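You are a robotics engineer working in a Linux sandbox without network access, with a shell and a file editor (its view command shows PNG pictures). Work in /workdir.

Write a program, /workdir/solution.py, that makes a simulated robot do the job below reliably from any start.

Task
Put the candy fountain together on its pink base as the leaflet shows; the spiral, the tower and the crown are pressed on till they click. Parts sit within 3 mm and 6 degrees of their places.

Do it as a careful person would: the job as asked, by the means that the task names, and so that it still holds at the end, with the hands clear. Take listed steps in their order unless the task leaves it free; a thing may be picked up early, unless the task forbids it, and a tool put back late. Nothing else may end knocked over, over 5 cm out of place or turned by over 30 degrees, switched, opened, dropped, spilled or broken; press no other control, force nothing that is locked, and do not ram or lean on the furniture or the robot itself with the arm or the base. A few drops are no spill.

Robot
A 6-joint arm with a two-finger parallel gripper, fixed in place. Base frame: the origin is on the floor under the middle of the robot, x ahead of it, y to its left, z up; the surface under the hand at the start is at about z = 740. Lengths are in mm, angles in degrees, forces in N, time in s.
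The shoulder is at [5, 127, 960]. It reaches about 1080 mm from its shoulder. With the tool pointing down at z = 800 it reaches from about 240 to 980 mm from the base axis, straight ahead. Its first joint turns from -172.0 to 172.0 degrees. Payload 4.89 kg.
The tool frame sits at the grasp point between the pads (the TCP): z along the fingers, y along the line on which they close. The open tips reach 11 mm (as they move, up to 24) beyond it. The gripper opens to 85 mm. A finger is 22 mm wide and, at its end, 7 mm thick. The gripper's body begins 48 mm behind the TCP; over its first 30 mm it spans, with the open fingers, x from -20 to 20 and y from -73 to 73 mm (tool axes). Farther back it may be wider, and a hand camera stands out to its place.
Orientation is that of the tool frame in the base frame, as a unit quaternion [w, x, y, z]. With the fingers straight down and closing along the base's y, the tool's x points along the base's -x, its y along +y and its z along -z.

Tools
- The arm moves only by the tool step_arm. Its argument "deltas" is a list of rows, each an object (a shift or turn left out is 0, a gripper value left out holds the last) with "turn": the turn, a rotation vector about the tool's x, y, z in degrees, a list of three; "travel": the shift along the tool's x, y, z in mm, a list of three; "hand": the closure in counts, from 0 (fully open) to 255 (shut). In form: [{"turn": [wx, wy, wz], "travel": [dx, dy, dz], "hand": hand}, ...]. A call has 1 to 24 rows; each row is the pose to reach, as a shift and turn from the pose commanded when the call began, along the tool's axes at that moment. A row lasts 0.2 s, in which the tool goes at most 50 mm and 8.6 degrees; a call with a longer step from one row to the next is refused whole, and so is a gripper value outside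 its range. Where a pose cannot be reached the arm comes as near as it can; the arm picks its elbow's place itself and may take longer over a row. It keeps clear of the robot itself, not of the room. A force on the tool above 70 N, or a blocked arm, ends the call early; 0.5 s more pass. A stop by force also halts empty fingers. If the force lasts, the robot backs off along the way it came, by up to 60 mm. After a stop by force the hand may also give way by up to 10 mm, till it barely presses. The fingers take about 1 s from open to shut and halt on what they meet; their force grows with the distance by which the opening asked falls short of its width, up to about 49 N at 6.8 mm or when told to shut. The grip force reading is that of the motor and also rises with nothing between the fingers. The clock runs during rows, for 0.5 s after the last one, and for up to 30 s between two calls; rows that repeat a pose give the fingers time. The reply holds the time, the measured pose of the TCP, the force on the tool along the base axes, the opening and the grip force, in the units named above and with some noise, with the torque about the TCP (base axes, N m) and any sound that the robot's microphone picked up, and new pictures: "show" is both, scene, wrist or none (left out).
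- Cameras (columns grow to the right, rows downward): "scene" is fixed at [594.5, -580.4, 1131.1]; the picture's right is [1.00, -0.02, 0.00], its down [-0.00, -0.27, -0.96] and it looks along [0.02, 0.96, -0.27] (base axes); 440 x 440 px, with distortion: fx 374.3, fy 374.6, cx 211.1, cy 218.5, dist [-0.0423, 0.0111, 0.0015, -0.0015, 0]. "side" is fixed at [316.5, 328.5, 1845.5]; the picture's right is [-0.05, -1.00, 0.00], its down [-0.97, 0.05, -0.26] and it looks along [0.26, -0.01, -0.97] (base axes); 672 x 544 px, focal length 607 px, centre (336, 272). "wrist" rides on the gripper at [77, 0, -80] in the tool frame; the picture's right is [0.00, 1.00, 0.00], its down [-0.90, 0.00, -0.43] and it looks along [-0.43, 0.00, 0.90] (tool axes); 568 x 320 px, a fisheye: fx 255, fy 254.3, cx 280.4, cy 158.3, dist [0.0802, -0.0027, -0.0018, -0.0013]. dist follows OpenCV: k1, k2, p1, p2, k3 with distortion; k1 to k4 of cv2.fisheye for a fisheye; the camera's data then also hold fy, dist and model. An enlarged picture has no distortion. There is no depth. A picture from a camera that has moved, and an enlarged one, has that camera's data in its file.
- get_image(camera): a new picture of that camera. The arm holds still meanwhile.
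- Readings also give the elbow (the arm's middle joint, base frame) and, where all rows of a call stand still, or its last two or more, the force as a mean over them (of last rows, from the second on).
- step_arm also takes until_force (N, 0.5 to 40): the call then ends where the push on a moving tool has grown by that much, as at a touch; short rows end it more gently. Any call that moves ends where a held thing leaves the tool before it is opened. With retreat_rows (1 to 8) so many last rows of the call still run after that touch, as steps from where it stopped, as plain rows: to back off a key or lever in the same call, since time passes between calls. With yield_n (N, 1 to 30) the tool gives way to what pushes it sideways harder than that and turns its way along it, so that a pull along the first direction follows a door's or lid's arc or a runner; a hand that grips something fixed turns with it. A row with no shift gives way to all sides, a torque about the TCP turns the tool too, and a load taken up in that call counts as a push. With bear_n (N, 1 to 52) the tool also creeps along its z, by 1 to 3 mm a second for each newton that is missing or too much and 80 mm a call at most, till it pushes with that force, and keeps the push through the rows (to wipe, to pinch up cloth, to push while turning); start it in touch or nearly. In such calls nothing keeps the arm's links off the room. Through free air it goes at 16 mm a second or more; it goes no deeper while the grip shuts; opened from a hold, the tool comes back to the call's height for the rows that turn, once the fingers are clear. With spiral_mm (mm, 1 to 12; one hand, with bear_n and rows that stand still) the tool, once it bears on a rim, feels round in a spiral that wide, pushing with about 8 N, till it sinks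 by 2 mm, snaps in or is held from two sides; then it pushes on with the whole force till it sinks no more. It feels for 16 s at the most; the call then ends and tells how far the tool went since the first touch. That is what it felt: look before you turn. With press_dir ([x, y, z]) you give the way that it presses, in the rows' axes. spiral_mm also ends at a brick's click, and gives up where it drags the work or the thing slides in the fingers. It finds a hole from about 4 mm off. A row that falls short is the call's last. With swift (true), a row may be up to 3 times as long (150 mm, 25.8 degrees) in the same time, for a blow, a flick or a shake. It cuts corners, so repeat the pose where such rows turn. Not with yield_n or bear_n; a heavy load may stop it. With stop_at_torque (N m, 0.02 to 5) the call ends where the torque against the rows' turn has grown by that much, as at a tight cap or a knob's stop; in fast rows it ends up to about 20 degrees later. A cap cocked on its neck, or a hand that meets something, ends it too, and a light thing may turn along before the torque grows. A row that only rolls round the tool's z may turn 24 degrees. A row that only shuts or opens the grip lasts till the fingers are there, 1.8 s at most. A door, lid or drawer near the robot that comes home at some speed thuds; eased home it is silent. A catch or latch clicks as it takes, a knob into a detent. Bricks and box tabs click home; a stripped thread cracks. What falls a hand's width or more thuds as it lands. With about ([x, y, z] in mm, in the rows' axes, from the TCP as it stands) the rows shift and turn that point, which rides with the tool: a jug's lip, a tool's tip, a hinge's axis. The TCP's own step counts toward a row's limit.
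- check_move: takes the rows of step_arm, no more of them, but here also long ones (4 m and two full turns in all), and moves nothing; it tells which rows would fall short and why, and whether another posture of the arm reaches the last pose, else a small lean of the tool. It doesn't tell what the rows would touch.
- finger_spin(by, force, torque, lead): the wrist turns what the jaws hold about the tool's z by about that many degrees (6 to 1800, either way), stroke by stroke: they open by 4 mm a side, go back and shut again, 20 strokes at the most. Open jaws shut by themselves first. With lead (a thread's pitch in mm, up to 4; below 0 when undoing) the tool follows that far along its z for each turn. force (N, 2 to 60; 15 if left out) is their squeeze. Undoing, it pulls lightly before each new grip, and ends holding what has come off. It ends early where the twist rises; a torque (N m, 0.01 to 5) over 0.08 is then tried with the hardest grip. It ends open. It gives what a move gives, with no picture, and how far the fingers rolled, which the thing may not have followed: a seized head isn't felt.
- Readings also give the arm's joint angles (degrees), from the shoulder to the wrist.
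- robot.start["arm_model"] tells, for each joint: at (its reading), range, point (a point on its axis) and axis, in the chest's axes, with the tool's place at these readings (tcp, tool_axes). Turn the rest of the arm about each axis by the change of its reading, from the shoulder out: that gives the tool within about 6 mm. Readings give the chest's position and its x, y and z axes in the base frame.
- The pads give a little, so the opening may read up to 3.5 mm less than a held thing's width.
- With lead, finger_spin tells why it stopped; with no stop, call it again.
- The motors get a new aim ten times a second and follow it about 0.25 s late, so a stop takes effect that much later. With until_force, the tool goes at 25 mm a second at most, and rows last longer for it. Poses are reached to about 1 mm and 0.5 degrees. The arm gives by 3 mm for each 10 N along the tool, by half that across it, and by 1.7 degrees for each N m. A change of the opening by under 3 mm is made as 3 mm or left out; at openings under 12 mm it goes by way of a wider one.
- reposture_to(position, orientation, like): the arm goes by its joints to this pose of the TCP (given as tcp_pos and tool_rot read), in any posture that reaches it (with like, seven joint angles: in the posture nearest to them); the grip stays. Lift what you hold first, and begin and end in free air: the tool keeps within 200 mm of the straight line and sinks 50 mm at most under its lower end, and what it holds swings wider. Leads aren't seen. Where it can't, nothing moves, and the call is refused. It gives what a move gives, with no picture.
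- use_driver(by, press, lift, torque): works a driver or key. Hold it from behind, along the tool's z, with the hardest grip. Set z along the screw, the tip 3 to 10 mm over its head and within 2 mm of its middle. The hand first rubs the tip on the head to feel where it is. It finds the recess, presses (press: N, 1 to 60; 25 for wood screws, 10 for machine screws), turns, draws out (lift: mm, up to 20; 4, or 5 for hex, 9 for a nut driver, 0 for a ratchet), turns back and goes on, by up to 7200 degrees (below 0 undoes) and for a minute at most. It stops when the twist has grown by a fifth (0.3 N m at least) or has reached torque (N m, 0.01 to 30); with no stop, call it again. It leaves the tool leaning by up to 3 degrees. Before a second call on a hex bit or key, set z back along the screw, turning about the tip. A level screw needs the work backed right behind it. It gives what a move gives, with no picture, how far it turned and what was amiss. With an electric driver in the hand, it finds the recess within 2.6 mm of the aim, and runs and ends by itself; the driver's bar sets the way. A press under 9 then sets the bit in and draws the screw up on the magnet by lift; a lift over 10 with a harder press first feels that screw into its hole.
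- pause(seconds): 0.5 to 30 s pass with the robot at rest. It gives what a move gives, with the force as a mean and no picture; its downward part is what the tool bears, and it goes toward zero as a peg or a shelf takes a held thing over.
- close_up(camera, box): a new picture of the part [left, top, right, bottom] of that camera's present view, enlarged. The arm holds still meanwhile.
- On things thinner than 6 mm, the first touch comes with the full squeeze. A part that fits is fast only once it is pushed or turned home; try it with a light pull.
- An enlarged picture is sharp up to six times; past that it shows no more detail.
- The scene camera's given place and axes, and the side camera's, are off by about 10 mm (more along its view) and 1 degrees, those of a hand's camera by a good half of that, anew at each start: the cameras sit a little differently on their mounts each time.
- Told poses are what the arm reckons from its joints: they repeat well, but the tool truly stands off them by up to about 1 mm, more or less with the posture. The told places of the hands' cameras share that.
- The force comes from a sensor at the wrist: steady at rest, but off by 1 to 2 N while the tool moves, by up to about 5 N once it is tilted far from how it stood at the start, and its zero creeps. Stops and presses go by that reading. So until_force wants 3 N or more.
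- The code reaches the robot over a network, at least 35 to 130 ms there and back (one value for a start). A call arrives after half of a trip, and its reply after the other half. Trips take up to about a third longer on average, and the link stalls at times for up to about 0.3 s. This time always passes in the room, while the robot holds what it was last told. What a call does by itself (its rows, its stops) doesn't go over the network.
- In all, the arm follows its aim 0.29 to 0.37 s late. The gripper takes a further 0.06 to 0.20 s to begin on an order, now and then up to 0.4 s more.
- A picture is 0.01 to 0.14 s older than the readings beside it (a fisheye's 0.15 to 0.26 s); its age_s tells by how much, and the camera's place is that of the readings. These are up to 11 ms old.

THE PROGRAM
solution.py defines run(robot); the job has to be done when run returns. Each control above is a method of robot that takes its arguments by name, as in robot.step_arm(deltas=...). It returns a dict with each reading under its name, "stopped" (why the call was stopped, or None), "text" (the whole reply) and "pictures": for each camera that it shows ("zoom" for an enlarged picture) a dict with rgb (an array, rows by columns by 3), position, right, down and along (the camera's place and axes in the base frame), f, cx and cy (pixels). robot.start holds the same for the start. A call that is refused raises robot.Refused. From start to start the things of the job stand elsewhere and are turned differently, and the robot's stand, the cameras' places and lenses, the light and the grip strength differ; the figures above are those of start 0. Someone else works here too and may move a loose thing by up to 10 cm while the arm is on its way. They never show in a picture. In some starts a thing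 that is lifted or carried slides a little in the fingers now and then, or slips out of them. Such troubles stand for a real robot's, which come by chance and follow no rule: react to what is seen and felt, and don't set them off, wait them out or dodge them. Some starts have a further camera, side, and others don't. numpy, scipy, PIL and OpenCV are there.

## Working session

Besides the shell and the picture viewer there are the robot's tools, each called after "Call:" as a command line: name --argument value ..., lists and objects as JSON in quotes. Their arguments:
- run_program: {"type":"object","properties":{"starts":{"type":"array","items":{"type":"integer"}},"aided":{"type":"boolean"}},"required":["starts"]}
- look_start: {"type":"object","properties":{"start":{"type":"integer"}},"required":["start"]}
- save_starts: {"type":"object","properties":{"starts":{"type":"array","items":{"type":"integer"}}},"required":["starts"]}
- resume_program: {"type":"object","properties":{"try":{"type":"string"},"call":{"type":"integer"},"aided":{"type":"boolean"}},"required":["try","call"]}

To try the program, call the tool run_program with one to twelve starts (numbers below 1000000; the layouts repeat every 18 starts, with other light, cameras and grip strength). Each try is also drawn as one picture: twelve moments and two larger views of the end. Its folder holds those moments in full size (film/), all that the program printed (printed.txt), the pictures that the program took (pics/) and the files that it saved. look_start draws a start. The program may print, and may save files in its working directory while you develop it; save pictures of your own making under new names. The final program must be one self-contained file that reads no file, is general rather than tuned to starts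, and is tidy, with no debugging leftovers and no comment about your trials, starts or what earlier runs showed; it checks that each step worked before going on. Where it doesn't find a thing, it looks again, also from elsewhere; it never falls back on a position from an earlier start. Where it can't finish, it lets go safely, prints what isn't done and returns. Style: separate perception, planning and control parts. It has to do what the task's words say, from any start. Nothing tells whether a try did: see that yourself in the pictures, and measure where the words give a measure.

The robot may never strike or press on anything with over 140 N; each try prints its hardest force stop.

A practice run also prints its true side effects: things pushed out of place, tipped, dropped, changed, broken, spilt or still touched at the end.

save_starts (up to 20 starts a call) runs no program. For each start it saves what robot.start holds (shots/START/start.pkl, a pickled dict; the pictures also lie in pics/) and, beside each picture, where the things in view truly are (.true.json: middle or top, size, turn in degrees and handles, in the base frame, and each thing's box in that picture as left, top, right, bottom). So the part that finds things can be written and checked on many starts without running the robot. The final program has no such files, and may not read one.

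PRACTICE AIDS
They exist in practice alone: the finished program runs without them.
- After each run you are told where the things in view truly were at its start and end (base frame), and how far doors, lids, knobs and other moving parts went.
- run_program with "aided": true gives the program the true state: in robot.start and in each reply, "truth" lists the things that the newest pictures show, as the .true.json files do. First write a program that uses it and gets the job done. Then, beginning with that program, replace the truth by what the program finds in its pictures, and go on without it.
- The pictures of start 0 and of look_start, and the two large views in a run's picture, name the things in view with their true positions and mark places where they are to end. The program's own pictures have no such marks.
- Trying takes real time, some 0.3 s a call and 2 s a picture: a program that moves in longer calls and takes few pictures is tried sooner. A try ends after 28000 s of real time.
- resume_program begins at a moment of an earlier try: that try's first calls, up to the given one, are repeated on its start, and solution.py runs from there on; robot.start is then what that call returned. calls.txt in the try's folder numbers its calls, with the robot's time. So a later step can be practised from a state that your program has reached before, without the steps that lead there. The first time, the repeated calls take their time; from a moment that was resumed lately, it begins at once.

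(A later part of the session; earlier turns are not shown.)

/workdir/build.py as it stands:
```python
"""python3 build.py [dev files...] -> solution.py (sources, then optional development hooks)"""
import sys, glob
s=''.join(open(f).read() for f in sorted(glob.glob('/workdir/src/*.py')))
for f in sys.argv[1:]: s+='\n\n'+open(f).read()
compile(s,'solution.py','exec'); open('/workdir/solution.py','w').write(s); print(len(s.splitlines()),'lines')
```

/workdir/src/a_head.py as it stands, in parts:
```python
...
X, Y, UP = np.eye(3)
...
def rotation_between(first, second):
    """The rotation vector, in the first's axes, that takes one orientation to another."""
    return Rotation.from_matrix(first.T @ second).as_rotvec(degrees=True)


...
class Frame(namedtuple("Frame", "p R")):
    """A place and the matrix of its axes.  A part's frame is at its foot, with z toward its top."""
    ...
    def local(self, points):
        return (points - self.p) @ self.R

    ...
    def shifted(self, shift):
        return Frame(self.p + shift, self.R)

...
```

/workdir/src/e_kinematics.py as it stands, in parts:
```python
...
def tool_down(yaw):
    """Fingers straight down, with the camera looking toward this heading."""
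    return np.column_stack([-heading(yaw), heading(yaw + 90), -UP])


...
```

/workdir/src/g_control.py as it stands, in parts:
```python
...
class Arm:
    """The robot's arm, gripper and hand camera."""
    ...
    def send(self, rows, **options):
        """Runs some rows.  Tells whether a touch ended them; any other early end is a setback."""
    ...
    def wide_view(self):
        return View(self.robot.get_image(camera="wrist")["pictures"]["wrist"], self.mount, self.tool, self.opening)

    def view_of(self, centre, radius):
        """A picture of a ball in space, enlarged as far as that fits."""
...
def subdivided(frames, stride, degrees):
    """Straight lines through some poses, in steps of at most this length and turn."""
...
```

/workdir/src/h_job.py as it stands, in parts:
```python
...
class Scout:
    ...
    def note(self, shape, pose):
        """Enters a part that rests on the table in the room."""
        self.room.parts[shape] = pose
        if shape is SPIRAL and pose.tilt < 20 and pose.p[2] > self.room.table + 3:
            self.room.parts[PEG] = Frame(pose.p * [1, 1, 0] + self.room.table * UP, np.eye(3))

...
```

Call:
run_program --starts '[0]' --aided true

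```text
start 0: the program ran to its end; ended at 1019 s after 612 calls; force stops 0; side effects: none; picture: runs/018_start0/film.png
truly, at the start (base frame, mm): fountain base middle [583.0, 382.0, 787.0], turned -45.0 degrees; fountain basin middle [480.0, 559.0, 758.0], turned 36.0 degrees; spindle seal middle [411.0, 379.0, 744.0], turned 42.0 degrees; large tier middle [745.0, 261.0, 756.0], turned -36.0 degrees; medium tier middle [672.0, 109.0, 754.0], turned -77.0 degrees; small tier middle [840.0, 120.0, 753.0], turned 133.0 degrees; spiral guide middle [853.0, 309.0, 748.0], turned -9.0 degrees; spiral feeder middle [278.0, 519.0, 808.0], turned -27.0 degrees; fountain tower middle [445.0, 789.0, 765.0], turned 75.0 degrees; fountain crown middle [936.0, 165.0, 756.0], turned -4.0 degrees; drying peg middle [278.0, 519.0, 753.0], turned -27.0 degrees
truly, at the end (base frame, mm): fountain base middle [583.0, 380.0, 787.0], turned -46.0 degrees; fountain basin middle [587.0, 383.0, 810.0], turned 15.0 degrees; spindle seal middle [587.0, 383.0, 813.0], turned 42.0 degrees; large tier middle [587.0, 383.0, 841.0], turned -29.0 degrees; medium tier middle [587.0, 383.0, 869.0], turned -43.0 degrees; small tier middle [587.0, 384.0, 894.0], turned 168.0 degrees; spiral guide middle [586.0, 383.0, 924.0], turned 8.0 degrees; spiral feeder middle [586.0, 383.0, 873.0], turned -58.0 degrees; fountain tower middle [587.0, 383.0, 859.0], turned -72.0 degrees; fountain crown middle [587.0, 383.0, 930.0], turned 25.0 degrees; leaflet middle [745.0, 662.0, 873.0], turned -42.0 degrees; drying peg middle [278.0, 519.0, 753.0], turned -27.0 degrees
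tower: stopped in row 8: the held thing left the tool; the commanded pose is now the measured one
large tier: stopped in row 12: it sank and bears again, or is held from two sides; the commanded pose is now the measured one
medium tier: stopped in row 4: the held thing left the tool; the commanded pose is now the measured one
small tier: stopped in row 9: the held thing left the tool; the commanded pose is now the measured one
The fountain is put together.
```

View /workdir/runs/018_start0/film.png

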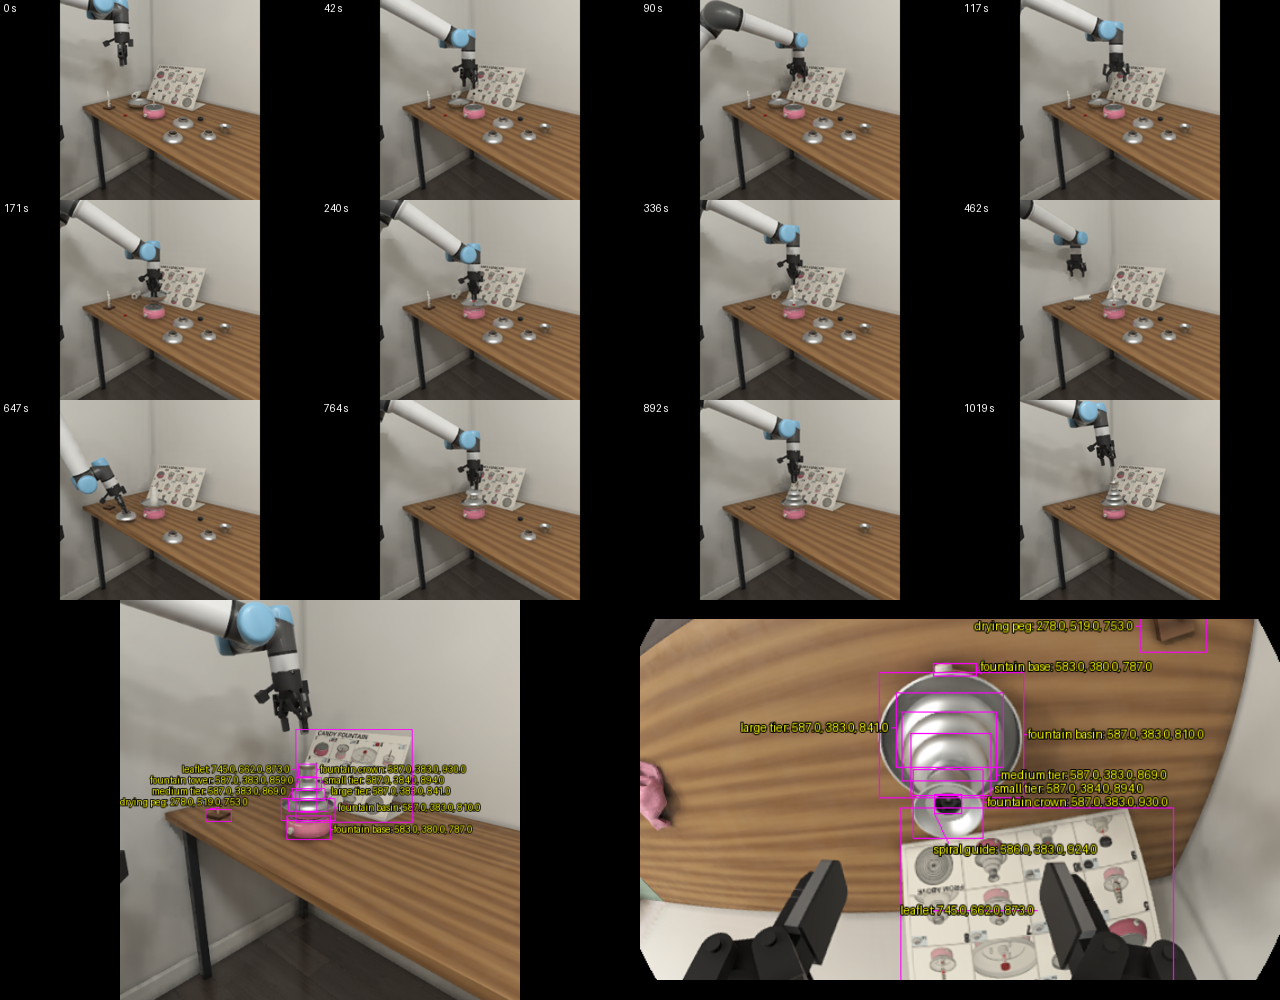

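```bash
cd /workdir && cut -c1-190 runs/018_start0/log.txt | head -150; wc -l runs/018_start0/log.txt; tail -1 runs/018_start0/log.txt
```

```text
[  7    10s] look_over
[ 13    20s] scan [408.1 375.  740. ]
[ 15    24s]   v7 spot seal m=0.89 n=65 [416.2 375.5 739.8] tilt 0
[ 16    24s]   v8 fit_resting seal m=0.94 n=65 [416.1 375.3 740. ] tilt 0.2  err [ 5.1 -3.7  0.5] tt 0
[ 16    24s] scan [273.2 524.6 740. ]
[ 18    29s]   v9 spot spiral m=0.72 n=159 [283.8 515.2 755.9] tilt 0
[ 19    29s]   v10 fit_resting spiral m=0.76 n=159 [283.8 515.2 755.1] tilt 0.6  err [ 5.8 -3.3  2.9] tt 0
[ 19    29s] scan [672.2 100.2 740. ]
[ 21    36s]   v11 spot medium tier m=0.87 n=91 [675.5 102.7 738.7] tilt 0
[ 22    36s]   v12 fit_resting medium tier m=0.76 n=91 [674.5 102.3 739.9] tilt 0.6  err [ 2.6 -6.6  0.4] tt 0
[ 22    36s] scan [597.5 384.8 740. ]
[ 24    42s]   v13 spot base m=0.83 n=198 [590.  379.7 740.9] tilt 1
[ 25    42s]   v14 fit_resting base m=0.84 n=198 [590.  379.5 740.9] tilt 0.9  err [ 7.5 -1.9  1.4] tt 0
[ 25    42s] scan [201.9 660.8 740. ]
[ 27    48s] scan [338.1 600.  740. ]
[ 29    54s] scan [501.2 574.8 740. ]
[ 31    58s]   v17 spot basin m=0.92 n=168 [485.4 555.9 741.3] tilt 1
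[ 32    58s]   v18 fit_resting basin m=0.95 n=168 [485.3 555.8 741.2] tilt 0.9  err [ 5.4 -2.9  1.2] tt 0
[ 32    58s] scan [749.6 253.6 740. ]
[ 34    65s]   v19 spot large tier m=0.88 n=105 [748.3 255.8 739.7] tilt 0
[ 35    65s]   v20 fit_resting large tier m=0.74 n=105 [747.4 255.3 740.6] tilt 0.7  err [ 2.6 -5.5  0.7] tt 0
[ 35    65s]   v19 spot guide m=0.81 n=106 [859.9 304.7 734.2] tilt 0
[ 36    65s]   v21 fit_resting guide m=0.87 n=106 [857.5 303.5 736.5] tilt 0.4  err [ 4.5 -5.5 -3.5] tt 0
[ 36    65s] scan [275.8 737.5 740. ]
[ 38    73s] scan [843.  112.7 740. ]
[ 41    83s]   v23 spot small tier m=0.90 n=79 [843.1 113.6 738.9] tilt 0
[ 42    83s]   v24 fit_resting small tier m=0.83 n=79 [842.2 113.4 739.8] tilt 0.6  err [ 2.3 -6.5 -0.2] tt 0
[ 42    83s]   v23 spot crown m=0.64 n=169 [938.5 158.4 738.9] tilt 1
[ 43    83s]   v25 fit_resting crown m=0.81 n=169 [938.1 158.2 738.9] tilt 1.0  err [ 2.3 -6.7 -1.5] tt 0
[ 43    83s] scan [655.  572.5 740. ]
[ 45    90s] scan [833.  412.7 740. ]
[ 47    96s] scan [463.5 790.9 740. ]
[ 49   103s] scan [456.4 826.6 740. ]
[ 51   107s]   v29 spot tower m=0.63 n=228 [433.9 727.7 766.9] tilt 89
[ 52   107s]   v30 fit_resting tower m=0.64 n=228 [433.7 727.7 765.7] tilt 88.7  err [5.9 0.3 2.2] tt 90
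[ 68   136s]   calibrate [-0.99, 0.35, -0.35] [ 4.7 -5.6  0.1] [585.7 384.6 740.5] [0.14, 0.12, 0.12, 0.14, 0.13, 0.09, 0.1, 0.11]
[ 68   136s]   v8 fit_resting seal m=0.94 n=65 [410.8 379.3 740.4] tilt 0.1  err [-0.2  0.3  0.9] tt 0
[ 68   136s]   v10 fit_resting spiral m=0.74 n=161 [277.7 517.4 754.4] tilt 0.3  err [-0.5 -1.9  2.1] tt 0
[ 68   136s]   v12 fit_resting medium tier m=0.76 n=91 [672.3 108.6 740.5] tilt 0.2  err [ 0.3 -0.4  1. ] tt 0
[ 68   136s]   v18 fit_resting basin m=0.94 n=168 [480.  559.4 740.6] tilt 0.0  err [-0.   0.4  0.6] tt 0
[ 68   136s]   v20 fit_resting large tier m=0.74 n=105 [744.3 261.1 741. ] tilt 0.2  err [-0.7  0.2  1.1] tt 0
[ 68   136s]   v21 fit_resting guide m=0.87 n=106 [853.5 310.  739.4] tilt 0.1  err [ 0.5  1.  -0.6] tt 0
[ 68   136s]   v24 fit_resting small tier m=0.83 n=79 [840.  119.7 740.7] tilt 0.3  err [ 0.1 -0.3  0.7] tt 0
[ 68   136s]   v25 fit_resting crown m=0.81 n=169 [936.2 165.4 740.8] tilt 0.1  err [0.2 0.4 0.4] tt 0
[ 68   136s]   v30 fit_resting tower m=0.68 n=228 [428.  726.3 763.4] tilt 88.4  err [-0.4 -0.9  0.2] tt 90
[ 68   136s] do basin
[ 68   136s] locate basin
[ 71   146s]   v39 fit_resting basin m=0.94 n=167 [479.8 559.2 740.9] tilt 0.1  err [-0.2  0.2  0.9] tt 0
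[ 72   146s] take basin
[ 72   146s]   grasp (20.8, 0, array([479.8, 559.1, 769.4]), array([ 42. ,  -0.1,  90. , -23.9])) 0.1s
[ 73   148s]    arm 176 [447.8 516.  956.3] F [ 0.5  0.2 -0.3] o 26.5 
[ 75   150s]   v41 fit_resting basin m=0.95 n=134 [480.  559.4 740.1] tilt 0.0  err [-0.   0.4  0.2] tt 0
[ 79   157s]    arm {'until_force': 4.0} [479.9 558.7 768.7] F [-0.8 -0.5 -0.5] o 26.5 
[ 83   162s]    arm 255 [479.1 558.5 768.7] F [-0.3  0.   0.1] o 19.0 
[ 84   164s] put_on basin
[ 85   166s]   route 8 nodes 0.0s min ease/gap/low [55.  12.2 75.7] to [584.5 384.2 876.1]
[ 87   169s]   v42 fit_held basin m=0.95 n=95 [584.2 383.4 841.7] tilt 0.2 slid [0.5 0.1 6.3] 0.2deg err [ 0.2  0.4 -0.3] tt 0
[ 88   169s]   v43 group m=0.00 n=0 shift [-4. -4.  0.]
[ 92   178s]    arm {'until_force': 4.0} [585.4 384.  827.2] F [-1.1  0.3 -0.7] o 19.0 stopped in row 22: TOUCH
[ 93   181s]    arm {'bear_n': 5.0} [585.6 384.1 826.8] F [-0.2  0.1  3.1] o 19.0 
[ 96   184s]    arm 181 [585.6 384.1 827.3] F [-1.1  0.2  0.7] o 24.8 
[ 97   186s] inspect basin
[ 99   190s]    arm 0 [527.1 341.8 974.3] F [ 0.   0.3 -0.3] o 85.3 
[100   190s]   v44 group m=0.65 n=45 shift [-0.2  0.  -0. ]
[101   190s]   v45 fit_on_axis basin m=0.89 n=160 [586.2 384.5 792.4] tilt 0.0 off [ 0.5 -0.1 -0.4] err [-0.8  0.5  0.4] tt 0
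[101   190s] do seal
[101   190s] locate seal
[103   193s]   v46 fit_resting seal m=0.94 n=65 [410.9 379.6 740.4] tilt 0.0  err [-0.1  0.6  0.9] tt 0
[103   193s] take seal
[103   193s]   grasp (20, 0, array([410.9, 379.6, 766.3]), array([32.2, -0. , 90. ,  2.2])) 0.1s
[104   195s]    arm 159 [397.8 365.1 866.9] F [ 0.3 -0.1 -0.1] o 31.6 
[106   196s]   v47 fit_resting seal m=0.93 n=65 [411.1 379.2 740.4] tilt 0.1  err [0.  0.2 0.9] tt 0
[110   204s]    arm {'until_force': 4.0} [410.3 379.7 766. ] F [-0.8  0.2  0.5] o 31.6 
[114   208s]    arm 200 [410.3 379.8 766.1] F [-0.1 -0.6 -0.1] o 19.0 
[115   210s] put_on seal
[116   212s]   route 8 nodes 0.0s min ease/gap/low [54.7 12.3 76.1] to [585.  385.2 873.2]
[118   214s]   v48 fit_held seal m=0.85 n=46 [585.4 384.7 846.7] tilt 0.3 slid [-0.   0.7  0.4] 0.1deg err [ 0.4 -0.3  0.2] tt 0
[119   214s]   v49 group m=0.87 n=143 shift [ 0.2 -0.1 -0.1]
[123   221s]    arm {'until_force': 4.0} [585.3 384.5 850.6] F [-0.9 -0.5 -2.2] o 19.0 stopped in row 12: TOUCH
[124   222s]    arm 162 [585.4 384.5 851.8] F [-1.   0.2 -0.3] o 31.3 
[125   224s] inspect seal
[127   227s]    arm 0 [559.2 365.9 918.9] F [-0.4  0.3 -0.1] o 85.3 
[128   227s]   v50 group m=0.79 n=190 shift [ 0.2 -0.   0.3]
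[129   227s]   v51 fit_on_axis seal m=0.93 n=62 [586.3 384.5 832.9] tilt 0.5 off [ 0.3  0.  23.8] err [0.4 0.5 0.4] tt 1
[129   227s] press_home seal
[130   229s]    arm 222 [559.2 365.9 918.9] F [-0.7  0.5 -0.3] o 10.5 
[135   237s]    arm {'until_force': 4.0} [587.  384.5 865.9] F [-0.7 -0.1  0.6] o 10.5 stopped in row 13: TOUCH
[136   240s]    arm {'bear_n': 15} [587.3 384.7 863.3] F [-3.6 -1.5 15.5] o 10.5 
[137   243s]    arm {'bear_n': 24} [587.3 384.7 851.7] F [-4.5 -1.9 18.9] o 10.9 
[138   246s]    arm {'bear_n': 32} [587.7 385.1 841.6] F [-4.5 -3.2 32.9] o 10.9 
[143   253s] inspect seal
[145   256s]    arm 0 [559.9 365.7 920.6] F [-0.2  0.  -0.4] o 85.3 
[146   256s]   v52 group m=0.87 n=183 shift [-0.   0.2 -0.3]
[147   256s]   v53 fit_on_axis seal m=0.92 n=53 [586.4 384.8 808.5] tilt 0.1 off [ 0.4  0.1 -0.4] err [-0.6 -0.2  0. ] tt 0
[147   256s] do spiral
[147   256s] locate spiral
[149   260s]   v54 fit_resting spiral m=0.70 n=147 [277.9 518.  753.3] tilt 0.1  err [-0.2 -1.1  1.1] tt 0
[149   260s] take spiral
[149   260s]   grasp (7, 0, array([277.8, 517.8, 872.3]), array([53.4, -0.1, 90. , -4.8])) 0.7s
[150   262s]    arm 174 [261.4 478.3 980. ] F [ 0.1 -0.4 -0.1] o 27.2 
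[152   264s]   v55 fit_resting spiral m=0.73 n=139 [278.  518.2 753.1] tilt 0.1  err [-0.1 -0.9  0.8] tt 0
[156   271s]    arm {'until_force': 4.0} [277.9 517.8 871.7] F [-0.5  0.5  0.5] o 27.2 
[160   276s]    arm 255 [277.9 518.  871.8] F [-0.2 -0.1  0.2] o 6.8 
[161   278s] put_on spiral
[162   281s]   route 7 nodes 0.0s min ease/gap/low [55.2 12.  87. ] to [586.  384.6 966.2]
[164   283s]   v56 fit_held spiral m=0.69 n=113 [586.1 384.9 847.3] tilt 0.2 slid [-0.5 -0.   0.3] 0.2deg err [ 0.1 -0.3  0.1] tt 0
[165   283s]   v57 group m=0.87 n=193 shift [ 0.1  0.  -0.1]
[169   290s]    arm {'until_force': 4.0} [585.3 384.5 938.5] F [-0.1 -0.3  0.5] o 6.8 stopped in row 14: TOUCH
[170   293s]    arm {'bear_n': 24.0} [585.3 384.3 937. ] F [-5.9 -2.5 25.6] o 6.8 heard: snap
[175   299s]    arm 175 [585.3 384.4 937. ] F [-0.2  0.2  0.3] o 26.9 
[176   301s] inspect spiral
[178   304s]    arm 0 [ 539.   350.1 1018. ] F [ 0.   0.4 -0.1] o 85.3 
[179   304s]   v58 group m=0.87 n=170 shift [-0.3 -0.1 -0.1]
[180   304s]   v59 fit_on_axis spiral m=0.69 n=166 [585.  384.2 819.6] tilt 0.3 off [-0.8 -0.4  2.1] err [-1.3 -1.   2.4] tt 0
[180   304s] press_home spiral
[181   307s]    arm 255 [ 539.   350.1 1018. ] F [-0.2  0.3  0. ] o 0.0 
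[186   315s]    arm {'until_force': 4.0} [583.2 387.4 953.7] F [0.3 0.1 1.3] o 0.0 
[187   318s]    arm {'bear_n': 15} [583.3 387.5 953.6] F [-2.2 -0.7 15.1] o 0.0 
[188   321s]    arm {'bear_n': 24} [583.3 387.6 953.5] F [-4.4 -1.6 25.5] o 0.0 
[189   324s]    arm {'bear_n': 32} [583.3 387.6 953.4] F [-5.4 -2.1 31.6] o 0.0 
[190   327s]    arm {'bear_n': 40} [583.3 387.6 953.4] F [-6.5 -2.7 39.8] o 0.0 
[191   330s]    arm {'bear_n': 50} [583.1 387.6 953.3] F [-6.6 -3.3 49.9] o 0.0 
[192   334s]    arm {'bear_n': 50} [583.2 387.6 953.3] F [-6.5 -3.3 49.7] o 0.0 
[197   340s] inspect spiral
[199   343s]    arm 0 [ 537.9  349.9 1016.6] F [-0.3  0.5 -0.4] o 84.7 
[200   343s]   v60 group m=0.87 n=168 shift [ 0.3 -0.2  0.1]
[201   343s]   v61 fit_on_axis spiral m=0.70 n=167 [585.2 383.9 819.5] tilt 0.3 off [-0.9 -0.4  1.9] err [-1.1 -1.3  2.3] tt 0
[201   343s] do tower
[201   343s] locate tower
[203   348s]   v62 fit_resting tower m=0.78 n=234 [428.6 727.1 766.1] tilt 90.4  err [-0.2  0.   0.6] tt 90
[203   348s] take tower
[203   348s]   grasp (50, -90, array([438., 763., 777.]), array([ 54.6,   0.4,  90.1, -20.6])) 0.8s
[204   350s]    arm 63 [435.4 740.9 950.6] F [ 0.   1.  -0.3] o 63.9 
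[206   352s]   v63 fit_resting tower m=0.80 n=222 [428.6 727.3 765.8] tilt 90.3  err [-0.2  0.2  0.4] tt 90
[210   359s]    arm {'until_force': 4.0} [438.3 763.7 777. ] F [-0.3  0.2  0.1] o 63.9 
[214   365s]    arm 255 [437.3 763.8 777.6] F [ 0.2 -0.1 -0.1] o 49.6 
[215   367s] set_down tower
[218   374s]   v64 fit_held tower m=0.59 n=131 [430.  719.7 789.4] tilt 89.5 slid [-0.4  0.7  0.3] 0.4deg err [-0.2 -0.9 -0. ] tt 89
[222   381s]    arm {'until_force': 4.0} [395.9 708.5 777.5] F [-0.2  0.1  0.1] o 49.6 stopped in row 13: TOUCH
[223   382s]    arm 64 [395.9 708.4 777.5] F [-0.3  0.  -0.1] o 63.6 
[224   385s] locate tower
[227   393s]    arm 0 [351.7 654.6 949. ] F [ 0.6 -0.1  0. ] o 85.3 
[228   393s]   v65 fit_resting tower m=0.83 n=276 [432.2 717.8 765.9] tilt 90.1  err [-0.1  0.3  0.8] tt 90
[228   393s] take tower
[228   393s]   grasp (44, 45, array([356. , 686.4, 776.6]), array([ 61.9, -46. , 107.3,  43.2])) 0.2s
[229   395s]    arm 81 [351.7 654.7 949. ] F [0.7 0.1 0. ] o 58.5 
[229   395s]   route 8 nodes 0.0s min ease/gap/low [42.9 11.3 54.7] to [310.6 650.3 827.9]
[231   399s]   v66 fit_resting tower m=0.83 n=266 [433.3 718.  765.9] tilt 90.1  err [1.1 0.4 0.8] tt 90
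[235   408s]    arm {'until_force': 4.0} [357.2 687.  776.6] F [-0.9 -1.8  0.4] o 58.5 
[239   413s]    arm 255 [356.9 686.2 776.7] F [-1.  -1.1  0.1] o 43.2 
390 runs/018_start0/log.txt
[612  1019s] real time 1704 cpu 79 views 135
```

```bash
cd /workdir && cut -c1-175 runs/018_start0/log.txt | tail -n +151 | grep -v "arm [0-9]* \[" 
```

```text
[240   415s]   ~truth moved fountain tower [372.0, 696.0, 765.0] -> [336.0, 703.0, 765.0] 90
[240   415s] !! SETBACK in take stopped in row 8: the held thing left the tool; the commanded pose is now the measured one
[240   415s] recover tower
[241   416s] locate tower
[244   422s]   v67 fit_resting tower m=0.09 n=276 [430.7 713.1 764.9] tilt 90.6  err [33.1 -8.3 -0.8] tt 90
[244   422s] scan [373.2 696.4 765.5]
[246   424s]   v68 spot tower m=0.83 n=274 [394.4 729.4 766.5] tilt 90
[247   424s]   v69 fit_resting tower m=0.84 n=274 [394.4 729.4 766. ] tilt 90.5  err [-0.4  0.2  0.4] tt 90
[247   424s] take tower
[247   424s]   grasp (50, 105, array([366.4, 715.5, 776. ]), array([52. ,  8.2, 74.5, 26.4])) 1.1s
[250   431s]   v70 fit_resting tower m=0.81 n=205 [394.3 729.8 765.6] tilt 90.3  err [-0.5  0.5  0.3] tt 90
[254   438s]    arm {'until_force': 4.0} [366.6 715.8 776.3] F [ 0.8 -0.4  0.1] o 63.9 
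[259   446s] set_down tower
[261   448s]   v71 fit_held tower m=0.68 n=163 [401.8 692.8 793.1] tilt 91.9 slid [-2.5 -0.8  2.4] 2.4deg err [-0.4 -0.1 -0. ] tt 92
[265   454s]   ~truth moved fountain tower [342.0, 670.0, 785.0] -> [342.0, 671.0, 765.0] 90
[265   454s]    arm {'until_force': 4.0} [372.5 680.1 774.1] F [ 0.3 -0.1  0. ] o 49.3 stopped in row 13: TOUCH
[267   458s] locate tower
[270   462s]   v72 fit_resting tower m=0.83 n=276 [401.5 695.3 765.9] tilt 90.1  err [ 0.1 -0.   0.8] tt 90
[270   462s] take tower
[270   462s]   grasp (44, 45, array([325.2, 664.2, 776.6]), array([ 63.7, -45.5, 108.7,  44.7])) 0.2s
[271   464s]   route 8 nodes 0.0s min ease/gap/low [41.3  5.2 54.7] to [279.8 628.3 828. ]
[273   468s]   v73 fit_resting tower m=0.84 n=266 [402.4 695.5 765.5] tilt 90.1  err [1.  0.1 0.4] tt 90
[277   477s]    arm {'until_force': 4.0} [325.9 665.4 776.4] F [-0.2 -1.9  0.2] o 58.1 
[282   484s] set_down tower
[282   484s]   route 13 nodes 0.1s min ease/gap/low [13.1 12.4 21.3] to [338.  658.6 848.3]
[285   491s]   v74 fit_held tower m=0.95 n=67 [341.8 676.2 764.9] tilt 2.7 slid [-0.6 -0.5  0.4] 2.8deg err [ 0.7  2.4 -1.1] tt 1
[289   498s]    arm {'until_force': 4.0} [338.7 660.1 823.6] F [-0.6 -0.5  0.2] o 43.5 stopped in row 13: TOUCH
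[291   502s] locate tower
[295   512s]   v75 fit_resting tower m=0.74 n=276 [340.8 669.6 739.5] tilt 0.1  err [-0.2  0.5 -0.5] tt 0
[295   512s] take tower
[295   512s]   grasp (32, 0, array([340.7, 669.4, 870.2]), array([56.6, -0.1, 90. , -3.5])) 0.1s
[298   515s]   v76 fit_resting tower m=0.76 n=270 [341.1 669.3 740.1] tilt 0.2  err [-0.   0.2  0.1] tt 0
[302   522s]    arm {'until_force': 4.0} [340.8 669.2 871. ] F [-0.2 -0.2  0.4] o 46.2 
[307   529s] put_on tower
[310   535s]   v77 fit_held tower m=0.66 n=224 [587.2 383.1 942.1] tilt 0.1 slid [-0.4 -0.7  0.7] 0.0deg err [ 0.3 -0.   0.1] tt 0
[311   535s]   v78 group m=0.75 n=184 shift [0.2 0.4 0.4]
[315   544s]    arm {'until_force': 4.0} [ 585.5  384.5 1014.5] F [ 0.4 -0.1 -0.8] o 31.6 
[316   550s]    arm {'until_force': 4.0} [586.2 383.6 955. ] F [ 0.  -0.3 -0.5] o 31.6 
[317   553s]    arm {'until_force': 4.0} [585.4 384.9 928.1] F [0.8 0.  1. ] o 31.6 stopped in row 13: TOUCH
[318   556s]    arm {'bear_n': 26.0} [585.4 384.6 926.9] F [-3.8 -2.6 24. ] o 31.6 heard: snap
[323   563s] inspect tower
[326   566s]   v79 group m=0.78 n=171 shift [-0.7  0.5 -0.1]
[327   566s]   v80 fit_on_axis tower m=0.70 n=278 [586.8 385.5 794.5] tilt 0.2 off [ 0.8  0.4 -1.6] err [ 0.6  0.4 -0.5] tt 0
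[327   566s] do large tier
[327   566s] locate large tier
[329   569s]   v81 fit_resting large tier m=0.73 n=105 [744.6 261.3 740.7] tilt 0.2  err [-0.4  0.3  0.8] tt 0
[329   569s] take large tier
[329   569s]   grasp (51, 0, array([744.5, 261.2, 786.9]), array([10.4, -0.2, 90. ,  0.5])) 0.1s
[332   572s]   v82 fit_resting large tier m=0.74 n=105 [744.8 261.3 740.7] tilt 0.1  err [-0.2  0.3  0.8] tt 0
[336   579s]    arm {'until_force': 4.0} [744.6 261.2 787.4] F [-0.4  0.3  0.2] o 63.2 
[341   587s] put_on large tier
[344   592s]   v83 fit_held large tier m=0.75 n=94 [587.1 384.5 943.4] tilt 0.3 slid [ 0.1 -0.4  0. ] 0.1deg err [ 0.1 -0.5  0.5] tt 0
[345   592s]   v84 group m=0.91 n=87 shift [ 0.6 -0.2 -0.2]
[349   601s]    arm {'until_force': 4.0} [587.1 385.  930.9] F [-0.5  0.1 -0.3] o 51.3 
[350   605s]    arm {'until_force': 4.0} [587.4 386.  889.3] F [0.1 0.4 0.6] o 51.3 stopped in row 19: TOUCH
[352   606s]   v85 fit_held large tier m=0.76 n=56 [582.9 382.9 850.7] tilt 9.7 slid [-0.5  0.1 -0.1] 9.8deg err [-0.7  0.2  0.6] tt 9
[353   606s]   v86 group m=0.78 n=218 shift [0.2 0.2 0. ]
[357   612s]    arm {'until_force': 4.0} [586.  384.9 893.3] F [-1.9  0.  -0.8] o 51.3 stopped in row 4: TOUCH
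[359   613s]   v87 fit_held large tier m=0.69 n=58 [582.2 382.9 855.3] tilt 13.8 slid [-0.9 -0.2  0.2] 13.9deg err [-0.3 -0.6  1. ] tt 14
[360   613s]   v88 group m=0.73 n=189 shift [ 0.2 -0.1  0.3]
[364   619s]    arm {'until_force': 4.0} [580.6 382.4 889.4] F [-1.1 -0.5 -0.7] o 51.3 stopped in row 7: TOUCH
[365   628s]    arm {'bear_n': 8.0, 'spiral_mm': 3} [576.5 379.5 871. ] F [0.8 0.1 0.4] o 50.7 the tool went since the first touch: [-3.9, -2.9, -2.8]|stopped in row 12: it sa
[365   628s] !! SETBACK in put_on stopped in row 12: it sank and bears again, or is held from two sides; the commanded pose is now the measured one
[365   628s] recover large tier
[366   632s] set_down large tier
[368   647s]   v89 fit_held large tier m=0.90 n=95 [430.1 310.8 765.7] tilt 0.4 slid [-0.3  0.2  0.3] 0.2deg err [ 0.1 -0.2 -0.2] tt 0
[372   654s]    arm {'until_force': 4.0} [422.9 309.1 785.9] F [-0.2 -0.3  0.1] o 50.7 stopped in row 13: TOUCH
[374   658s] locate large tier
[377   661s]   v90 fit_resting large tier m=0.81 n=105 [429.7 311.3 740.7] tilt 0.1  err [-0.3  0.3  0.8] tt 0
[377   661s] take large tier
[377   661s]   grasp (51, 0, array([429.7, 311.3, 786.9]), array([24. , -0.1, 90. , -4.1])) 0.2s
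[380   665s]   v91 fit_resting large tier m=0.79 n=105 [430.3 311.2 740.4] tilt 0.0  err [0.3 0.2 0.5] tt 0
[384   672s]    arm {'until_force': 4.0} [430.1 311.  786.3] F [-0.3  0.   0.7] o 63.2 
[389   680s] put_on large tier
[392   684s]   v92 fit_held large tier m=0.73 n=91 [588.5 385.2 942.9] tilt 0.1 slid [ 0.3 -0.2 -0.1] 0.0deg err [-0.5  0.2  0. ] tt 0
[393   684s]   v93 group m=0.97 n=75 shift [-1.9 -2.1 -0.1]
[395   691s]    arm {'until_force': 4.0} [586.2 383.5 930.5] F [0.  0.4 0. ] o 50.7 
[396   695s]    arm {'until_force': 4.0} [585.6 383.5 886.5] F [-0.8  0.   0.1] o 50.7 
[398   700s] inspect large tier
[401   702s]   v94 group m=0.74 n=317 shift [ 0.3  0.2 -0.1]
[402   702s]   v95 fit_on_axis large tier m=0.63 n=62 [584.7 382.1 826.5] tilt 0.4 off [-1.5 -1.3 -1.2] err [-0.4 -0.8  1.6] tt 0
[402   702s] do medium tier
[402   702s] locate medium tier
[404   706s]   v96 fit_resting medium tier m=0.76 n=91 [672.6 108.7 740.6] tilt 0.1  err [ 0.5 -0.3  1.1] tt 0
[404   706s] take medium tier
[404   706s]   grasp (45, 0, array([672.5, 108.7, 783.7]), array([-2.4, -0.1, 90. , -2.2])) 0.1s
[407   709s]   v97 fit_resting medium tier m=0.75 n=91 [672.7 108.9 740.3] tilt 0.1  err [ 0.7 -0.1  0.8] tt 0
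[411   716s]    arm {'until_force': 4.0} [672.8 108.6 783.4] F [ 0.1 -0.5  0.1] o 57.1 
[416   723s] put_on medium tier
[417   725s] !! SETBACK in put_on stopped in row 4: the held thing left the tool; the commanded pose is now the measured one
[417   725s] recover medium tier
[418   726s] locate medium tier
[421   729s]   v98 fit_resting medium tier m=0.06 n=91 [647.3 175.4 738.7] tilt 0.1  err [-16.7  40.4  -0.8] tt 0
[421   729s] scan [649.1 184.3 755. ]
[423   731s]   v99 spot medium tier m=0.87 n=91 [664.5 135.4 739. ] tilt 0
[424   731s]   v100 fit_resting medium tier m=0.76 n=91 [663.9 135.4 740.2] tilt 0.3  err [-0.2  0.5  0.7] tt 0
[424   731s] take medium tier
[424   731s]   grasp (45, 0, array([663.7, 135.5, 783.3]), array([ 0.2, -0.2, 90.1,  0.2])) 0.1s
[427   735s]   v101 fit_resting medium tier m=0.75 n=91 [663.8 135.2 740.6] tilt 0.1  err [-0.2  0.2  1.1] tt 0
[431   742s]    arm {'until_force': 4.0} [663.6 135.5 783.4] F [ 0.  -0.2  0.5] o 57.1 
[436   749s] put_on medium tier
[439   755s]   v102 fit_held medium tier m=0.78 n=81 [585.6 381.4 943.5] tilt 0.4 slid [ 0.2 -1.   0.3] 0.1deg err [-0.4  0.4 -0. ] tt 0
[440   755s]   v103 group m=0.92 n=91 shift [ 0.1 -0.  -0.2]
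[444   764s]    arm {'until_force': 4.0} [587.  384.5 927.1] F [0.1 0.1 0.3] o 44.9 
[445   767s]    arm {'until_force': 4.0} [587.1 383.8 898.1] F [-1.3  0.   0.6] o 44.9 stopped in row 14: TOUCH
[446   770s]    arm {'bear_n': 4.0} [587.2 383.8 898. ] F [-1.2 -0.2  5.1] o 44.9 
[449   776s] inspect medium tier
[452   779s]   v104 group m=0.75 n=296 shift [-0.2 -0.   0.1]
[453   779s]   v105 fit_on_axis medium tier m=0.59 n=53 [585.9 383.2 853.9] tilt 0.4 off [-0.2 -0.3 -1. ] err [ 0.   0.2 -0.6] tt 0
[453   779s] do small tier
[453   779s] locate small tier
[455   783s]   v106 fit_resting small tier m=0.83 n=79 [840.2 119.8 740.3] tilt 0.1  err [ 0.2 -0.2  0.3] tt 0
[455   783s] take small tier
[455   783s]   grasp (39, 0, array([840.3, 119.8, 781.3]), array([-1. ,  0.1, 90. , -0.8])) 0.1s
[458   786s]   v107 fit_resting small tier m=0.87 n=79 [840.3 119.6 740.4] tilt 0.1  err [ 0.3 -0.4  0.4] tt 0
[462   794s]    arm {'until_force': 4.0} [840.8 119.1 781.9] F [0.3 0.9 0.8] o 51.3 
[467   800s] put_on small tier
[468   803s] !! SETBACK in put_on stopped in row 9: the held thing left the tool; the commanded pose is now the measured one
[468   803s] recover small tier
[469   805s] locate small tier
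[472   808s]   v108 fit_resting small tier m=0.82 n=79 [702.9 259.4 740.3] tilt 0.1  err [-0.1  0.3  0.3] tt 0
[472   808s] take small tier
[472   808s]   grasp (39, 0, array([702.9, 259.3, 781.3]), array([10.8, -0.1, 90. ,  1. ])) 0.2s
[475   811s]   v109 fit_resting small tier m=0.85 n=79 [703.3 259.1 740.3] tilt 0.1  err [0.3 0.1 0.3] tt 0
[479   818s]    arm {'until_force': 4.0} [703.4 259.2 781. ] F [-0.1  0.2  0.9] o 50.7 
[484   825s] put_on small tier
[487   830s]   v110 fit_held small tier m=0.83 n=70 [586.4 382.4 943.4] tilt 0.2 slid [ 0.2 -1.3  0. ] 0.1deg err [-0.6  0.4  0.4] tt 0
[488   830s]   v111 group m=0.86 n=123 shift [ 0.5 -0.1 -0.2]
[492   838s]    arm {'until_force': 4.0} [586.9 383.9 948.7] F [ 0.3 -0.2 -0.6] o 38.8 stopped in row 17: TOUCH
[494   839s]   v112 fit_held small tier m=0.88 n=69 [586.6 383.1 915.5] tilt 0.7 slid [-0.2  0.1  0.3] 1.0deg err [0.7 0.2 0.5] tt 1
[495   839s]   v113 group m=0.80 n=154 shift [0.3 0.1 0.1]
[499   844s]    arm {'until_force': 4.0} [587.2 384.4 948. ] F [-0.2  1.  -0.8] o 38.8 stopped in row 6: TOUCH
[501   846s]   v114 fit_held small tier m=0.88 n=70 [586.6 383.5 914.5] tilt 2.0 slid [-0.4  0.3  0.2] 2.0deg err [ 0.  -0.3 -0.5] tt 2
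[502   846s]   v115 group m=0.83 n=154 shift [ 0.6  0.4 -0.4]
[506   853s]    arm {'until_force': 4.0} [586.7 384.1 922.8] F [-0.3  0.5  0.3] o 38.8 stopped in row 16: TOUCH
[507   856s]    arm {'bear_n': 4.0} [586.6 384.  922.6] F [-1.1  0.5  4.2] o 38.8 
[510   861s] inspect small tier
[513   864s]   v116 group m=0.75 n=243 shift [-0.2  0.2  0.4]
[514   864s]   v117 fit_on_axis small tier m=0.68 n=48 [586.9 384.4 880.4] tilt 0.6 off [-0.3  0.4 -1.3] err [ 0.1  0.4 -0.6] tt 0
[514   864s] do guide
[514   864s] locate guide
[516   868s]   v118 fit_resting guide m=0.89 n=104 [852.7 309.7 739.9] tilt 0.1  err [-0.3  0.7 -0.1] tt 0
[516   868s] take guide
[516   868s]   grasp (32, 0, array([852.8, 309.6, 772.1]), array([12.3,  0. , 89.9,  2.1])) 0.1s
[519   871s]   v119 fit_resting guide m=0.88 n=104 [852.8 309.4 739.9] tilt 0.1  err [-0.2  0.4 -0.1] tt 0
[523   878s]    arm {'until_force': 4.0} [851.8 309.4 772.4] F [0.4 0.1 0.2] o 46.2 
[528   885s] put_on guide
[529   887s]   route 8 nodes 0.0s min ease/gap/low [55.3 12.  74.8] to [587.1 383.8 975.6]
[531   890s]   v120 fit_held guide m=0.81 n=87 [587.4 383.3 943.1] tilt 0.2 slid [ 0.1 -0.6 -0.1] 0.0deg err [0.4 0.3 0.1] tt 0
[532   890s]   v121 group m=0.78 n=263 shift [ 0.2 -0.3 -0. ]
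[536   896s]    arm {'until_force': 4.0} [586.4 383.9 953.6] F [-0.1  0.1  0.4] o 31.3 stopped in row 12: TOUCH
[538   898s]   v122 fit_held guide m=0.81 n=87 [586.5 384.  929.4] tilt 0.3 slid [ 0.   0.2 -0.1] 0.1deg err [-0.5  0.1  0.4] tt 0
[539   898s]   v123 group m=0.78 n=217 shift [0.  0.1 0.1]
[543   903s]    arm {'until_force': 4.0} [587.  383.3 954.5] F [ 0.2  0.3 -0.1] o 31.3 stopped in row 5: TOUCH
[545   904s]   v124 fit_held guide m=0.81 n=87 [587.1 384.2 929.4] tilt 0.1 slid [-0.1 -0.1  0.1] 0.1deg err [0.1 0.2 0.4] tt 0
[546   904s]   v125 group m=0.78 n=219 shift [ 0.   0.1 -0.1]
[550   910s]    arm {'until_force': 4.0} [587.  383.7 954.8] F [-0.3  0.   0.2] o 31.3 stopped in row 5: TOUCH
[551   927s]    arm {'bear_n': 8.0, 'spiral_mm': 3} [587.3 382.7 948.4] F [-2.9  4.2  7.1] o 31.3 the tool went since the first touch: [0.8, -1.2, -0.2]
[555   932s]    arm {'until_force': 4.0} [586.9 382.7 948.3] F [-3.3  2.6  2.5] o 31.3 
[556   935s]    arm {'bear_n': 5.0} [587.  382.7 948.3] F [-3.9  2.5  4.9] o 31.3 
[559   940s] inspect guide
[562   943s]   v126 group m=0.83 n=216 shift [ 0.1 -0.6  0.5]
[563   943s]   v127 fit_on_axis guide m=0.87 n=106 [587.2 382.7 916.4] tilt 0.1 off [-0.4 -0.7 -0.8] err [ 0.2 -0.3  0.4] tt 0
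[563   943s] do crown
[563   943s] locate crown
[565   948s]   v128 fit_resting crown m=0.87 n=178 [936.6 165.4 740.6] tilt 0.1  err [0.7 0.4 0.3] tt 0
[565   948s] take crown
[565   948s]   grasp (54, 0, array([936.7, 165.5, 780. ]), array([ 2.1,  0. , 90.1,  2.4])) 0.1s
[568   951s]   v129 fit_resting crown m=0.82 n=178 [936.7 165.  740.9] tilt 0.1  err [0.7 0.  0.6] tt 0
[572   958s]    arm {'until_force': 4.0} [936.8 165.4 780.1] F [0.2 0.9 0. ] o 68.0 
[577   966s] put_on crown
[578   969s]   route 9 nodes 0.0s min ease/gap/low [54.8 12.  75. ] to [587.3 383.9 984.6]
[580   971s]   v130 fit_held crown m=0.81 n=151 [587.  383.5 944.3] tilt 0.2 slid [0.1 0.1 0.5] 0.2deg err [ 0.   0.5 -0.1] tt 0
[581   971s]   v131 group m=0.85 n=215 shift [ 0.   0.2 -0.4]
[585   978s]    arm {'until_force': 4.0} [587.1 384.3 956.7] F [-0.3  0.5  0.9] o 53.7 stopped in row 14: TOUCH
[586   982s]    arm {'bear_n': 6.0} [587.3 384.2 956.5] F [-1.3  0.2  4.8] o 53.7 
[590   987s] inspect crown
[593   990s]   v132 group m=0.79 n=210 shift [-0.3 -0.1  0.4]
[594   990s]   v133 fit_on_axis crown m=0.83 n=178 [587.2 383.4 915.7] tilt 0.1 off [-0.1 -0.2  1.4] err [0.2 0.4 0.3] tt 0
[594   990s] press_home crown
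[595   992s]   route 3 nodes 0.0s min ease/gap/low [ 55.   12.1 216.1] to [587.2 383.5 981.1]
[600  1000s]    arm {'until_force': 4.0} [587.2 383.3 961.8] F [-1.1  0.8  0.1] o 14.3 stopped in row 13: TOUCH
[601  1003s]    arm {'bear_n': 15} [587.4 383.8 961.2] F [-2.9  0.1 14.7] o 14.3 
[602  1006s]    arm {'bear_n': 24} [587.5 383.9 961. ] F [-4.3 -0.7 23.3] o 14.3 
[603  1010s]    arm {'bear_n': 32} [587.1 383.5 960.1] F [-7.9 -2.  32.1] o 15.0 heard: snap
[608  1016s] inspect crown
[611  1019s]   v134 group m=0.79 n=210 shift [ 0.3 -0.  -0.1]
[612  1019s]   v135 fit_on_axis crown m=0.84 n=178 [587.  383.2 914.9] tilt 0.0 off [-0.6 -0.3  0.7] err [0.  0.2 0.5] tt 0
[612  1019s] real time 1704 cpu 79 views 135
```

```bash
cd /workdir
cat > x_track.py <<'E'
import time
np.set_printoptions(precision=2,suppress=True)
def run(robot):
    arm=Arm(robot); cmd=arm.tool
    def mv(goal,n,tag,rest=1,**kw):
        nonlocal cmd
        path=subdivided([cmd,goal],max(np.linalg.norm(goal.p-cmd.p)/n,1e-3)*1.001,6.5)[1:]; path+=path[-1:]*rest
        rows=[{"travel":cmd.local(f.p).tolist(),"turn":rotation_between(cmd.R,f.R).tolist()} for f in path]
        t=time.time(); arm.send(rows,**kw); cmd=goal
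        print(tag,len(rows),arm.tool.p-cmd.p,cmd.R@rotation_between(cmd.R,arm.tool.R),round(time.time()-t,1))
    mv(Frame(np.array([586,384,1000.]),tool_down(35)),8,'go')
    for i in range(4): mv(cmd,1,'still')
    for i in range(2):
        r=robot.pause(seconds=1); arm.note(r); print('pause',arm.tool.p-cmd.p)
    for i in range(4): mv(cmd.shifted(0.3*X),1,'x.3')
    for i in range(4): mv(cmd.shifted(-0.3*X),1,'-x.3')
    for i in range(6): mv(cmd.shifted(-15*UP),6,'down',until_force=4)
    for i in range(3): mv(cmd.shifted(30*UP),6,'up')
    for i in range(6): mv(cmd.shifted(-15*UP),6,'down')
    for i in range(3): mv(cmd.shifted(30*UP),22,'up')
    t=time.time(); arm.wide_view(); print('wide',time.time()-t)
    t=time.time(); arm.view_of(np.array([586,384,800.]),60); print('zoom',time.time()-t)
E
python3 build.py x_track.py
```

```text
1689 lines
```

Call:
run_program --starts '[0]' --aided true

```text
start 0: the program ran to its end; ended at 66 s after 36 calls; force stops 0; side effects: none; picture: runs/019_start0/film.png
truly, at the start (base frame, mm): fountain base middle [583.0, 382.0, 787.0], turned -45.0 degrees; fountain basin middle [480.0, 559.0, 758.0], turned 36.0 degrees; spindle seal middle [411.0, 379.0, 744.0], turned 42.0 degrees; large tier middle [745.0, 261.0, 756.0], turned -36.0 degrees; medium tier middle [672.0, 109.0, 754.0], turned -77.0 degrees; small tier middle [840.0, 120.0, 753.0], turned 133.0 degrees; spiral guide middle [853.0, 309.0, 748.0], turned -9.0 degrees; spiral feeder middle [278.0, 519.0, 808.0], turned -27.0 degrees; fountain tower middle [445.0, 789.0, 765.0], turned 75.0 degrees; fountain crown middle [936.0, 165.0, 756.0], turned -4.0 degrees; drying peg middle [278.0, 519.0, 753.0], turned -27.0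 degrees
truly, at the end (base frame, mm): fountain base middle [583.0, 382.0, 787.0], turned -45.0 degrees; fountain basin middle [480.0, 559.0, 758.0], turned 36.0 degrees; spindle seal middle [411.0, 379.0, 744.0], turned 42.0 degrees; large tier middle [745.0, 261.0, 756.0], turned -36.0 degrees; medium tier middle [672.0, 109.0, 754.0], turned -77.0 degrees; small tier middle [840.0, 120.0, 753.0], turned 133.0 degrees; spiral guide middle [853.0, 309.0, 748.0], turned -9.0 degrees; spiral feeder middle [278.0, 519.0, 808.0], turned -27.0 degrees; fountain tower middle [445.0, 789.0, 765.0], turned 75.0 degrees; fountain crown middle [936.0, 165.0, 756.0], turned -4.0 degrees; leaflet middle [745.0, 662.0, 873.0], turned -42.0 degrees; drying peg middle [278.0, 519.0, 753.0], turned -27.0 degrees
go 9 [ 0.6  0.  -0.2] [0.22 0.07 0.17] 1.7
still 2 [ 0.5 -0.1 -0.2] [0.22 0.07 0.17] 0.8
still 2 [ 0.5 -0.1 -0.2] [0.22 0.07 0.17] 0.8
still 2 [ 0.5 -0.1 -0.2] [0.22 0.07 0.17] 0.8
still 2 [ 0.5 -0.1 -0.2] [0.22 0.07 0.17] 0.9
pause [ 0.5 -0.1 -0.2]
pause [ 0.5 -0.1 -0.2]
x.3 2 [ 0.2 -0.1 -0.2] [0.22 0.07 0.17] 0.8
x.3 2 [-0.1 -0.1 -0.2] [0.22 0.07 0.17] 1.0
x.3 2 [ 0.8 -0.1 -0.1] [0.22 0.07 0.17] 0.7
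x.3 2 [ 0.5  0.  -0.1] [0.22 0.07 0.17] 0.8
-x.3 2 [ 0.8  0.  -0.1] [0.22 0.07 0.17] 0.8
-x.3 2 [ 1.1  0.  -0.1] [0.22 0.07 0.17] 0.8
-x.3 2 [ 0.3 -0.2  0. ] [0.22 0.07 0.17] 1.0
-x.3 2 [ 0.6 -0.2  0. ] [0.22 0.07 0.17] 0.8
down 7 [ 0.8 -0.1 -0.2] [0.22 0.07 0.17] 1.4
down 7 [ 0.7 -0.2  0.2] [0.22 0.07 0.17] 1.6
down 7 [0.8 0.  0.5] [0.22 0.07 0.17] 1.7
down 7 [ 0.6 -0.2  0.5] [0.22 0.07 0.17] 1.4
down 7 [0.8 0.1 0.2] [0.22 0.07 0.17] 1.5
down 7 [ 0.4 -0.1  0.1] [0.22 0.07 0.17] 1.7
up 7 [0.5 0.1 0. ] [0.22 0.07 0.17] 1.4
up 7 [0.4 0.  0. ] [0.22 0.07 0.17] 1.5
up 7 [ 0.3 -0.1 -0.1] [0.22 0.07 0.17] 1.7
down 7 [ 0.4  0.2 -0.2] [0.22 0.07 0.17] 1.3
down 7 [0.4 0.  0.4] [0.22 0.07 0.17] 1.4
down 7 [0.3 0.1 0.5] [0.22 0.07 0.17] 1.7
down 7 [0.  0.  0.7] [0.22 0.07 0.17] 1.4
down 7 [0.6 0.2 0.3] [0.22 0.07 0.17] 1.5
down 7 [ 0.3 -0.2  0. ] [0.22 0.07 0.17] 1.7
up 23 [0.2 0.  0.2] [0.22 0.07 0.17] 3.5
up 23 [0.1 0.3 0. ] [0.22 0.07 0.17] 3.8
up 23 [0.6 0.  0.1] [0.22 0.07 0.17] 3.7
wide 0.8622868061065674
zoom 0.6288115978240967
```

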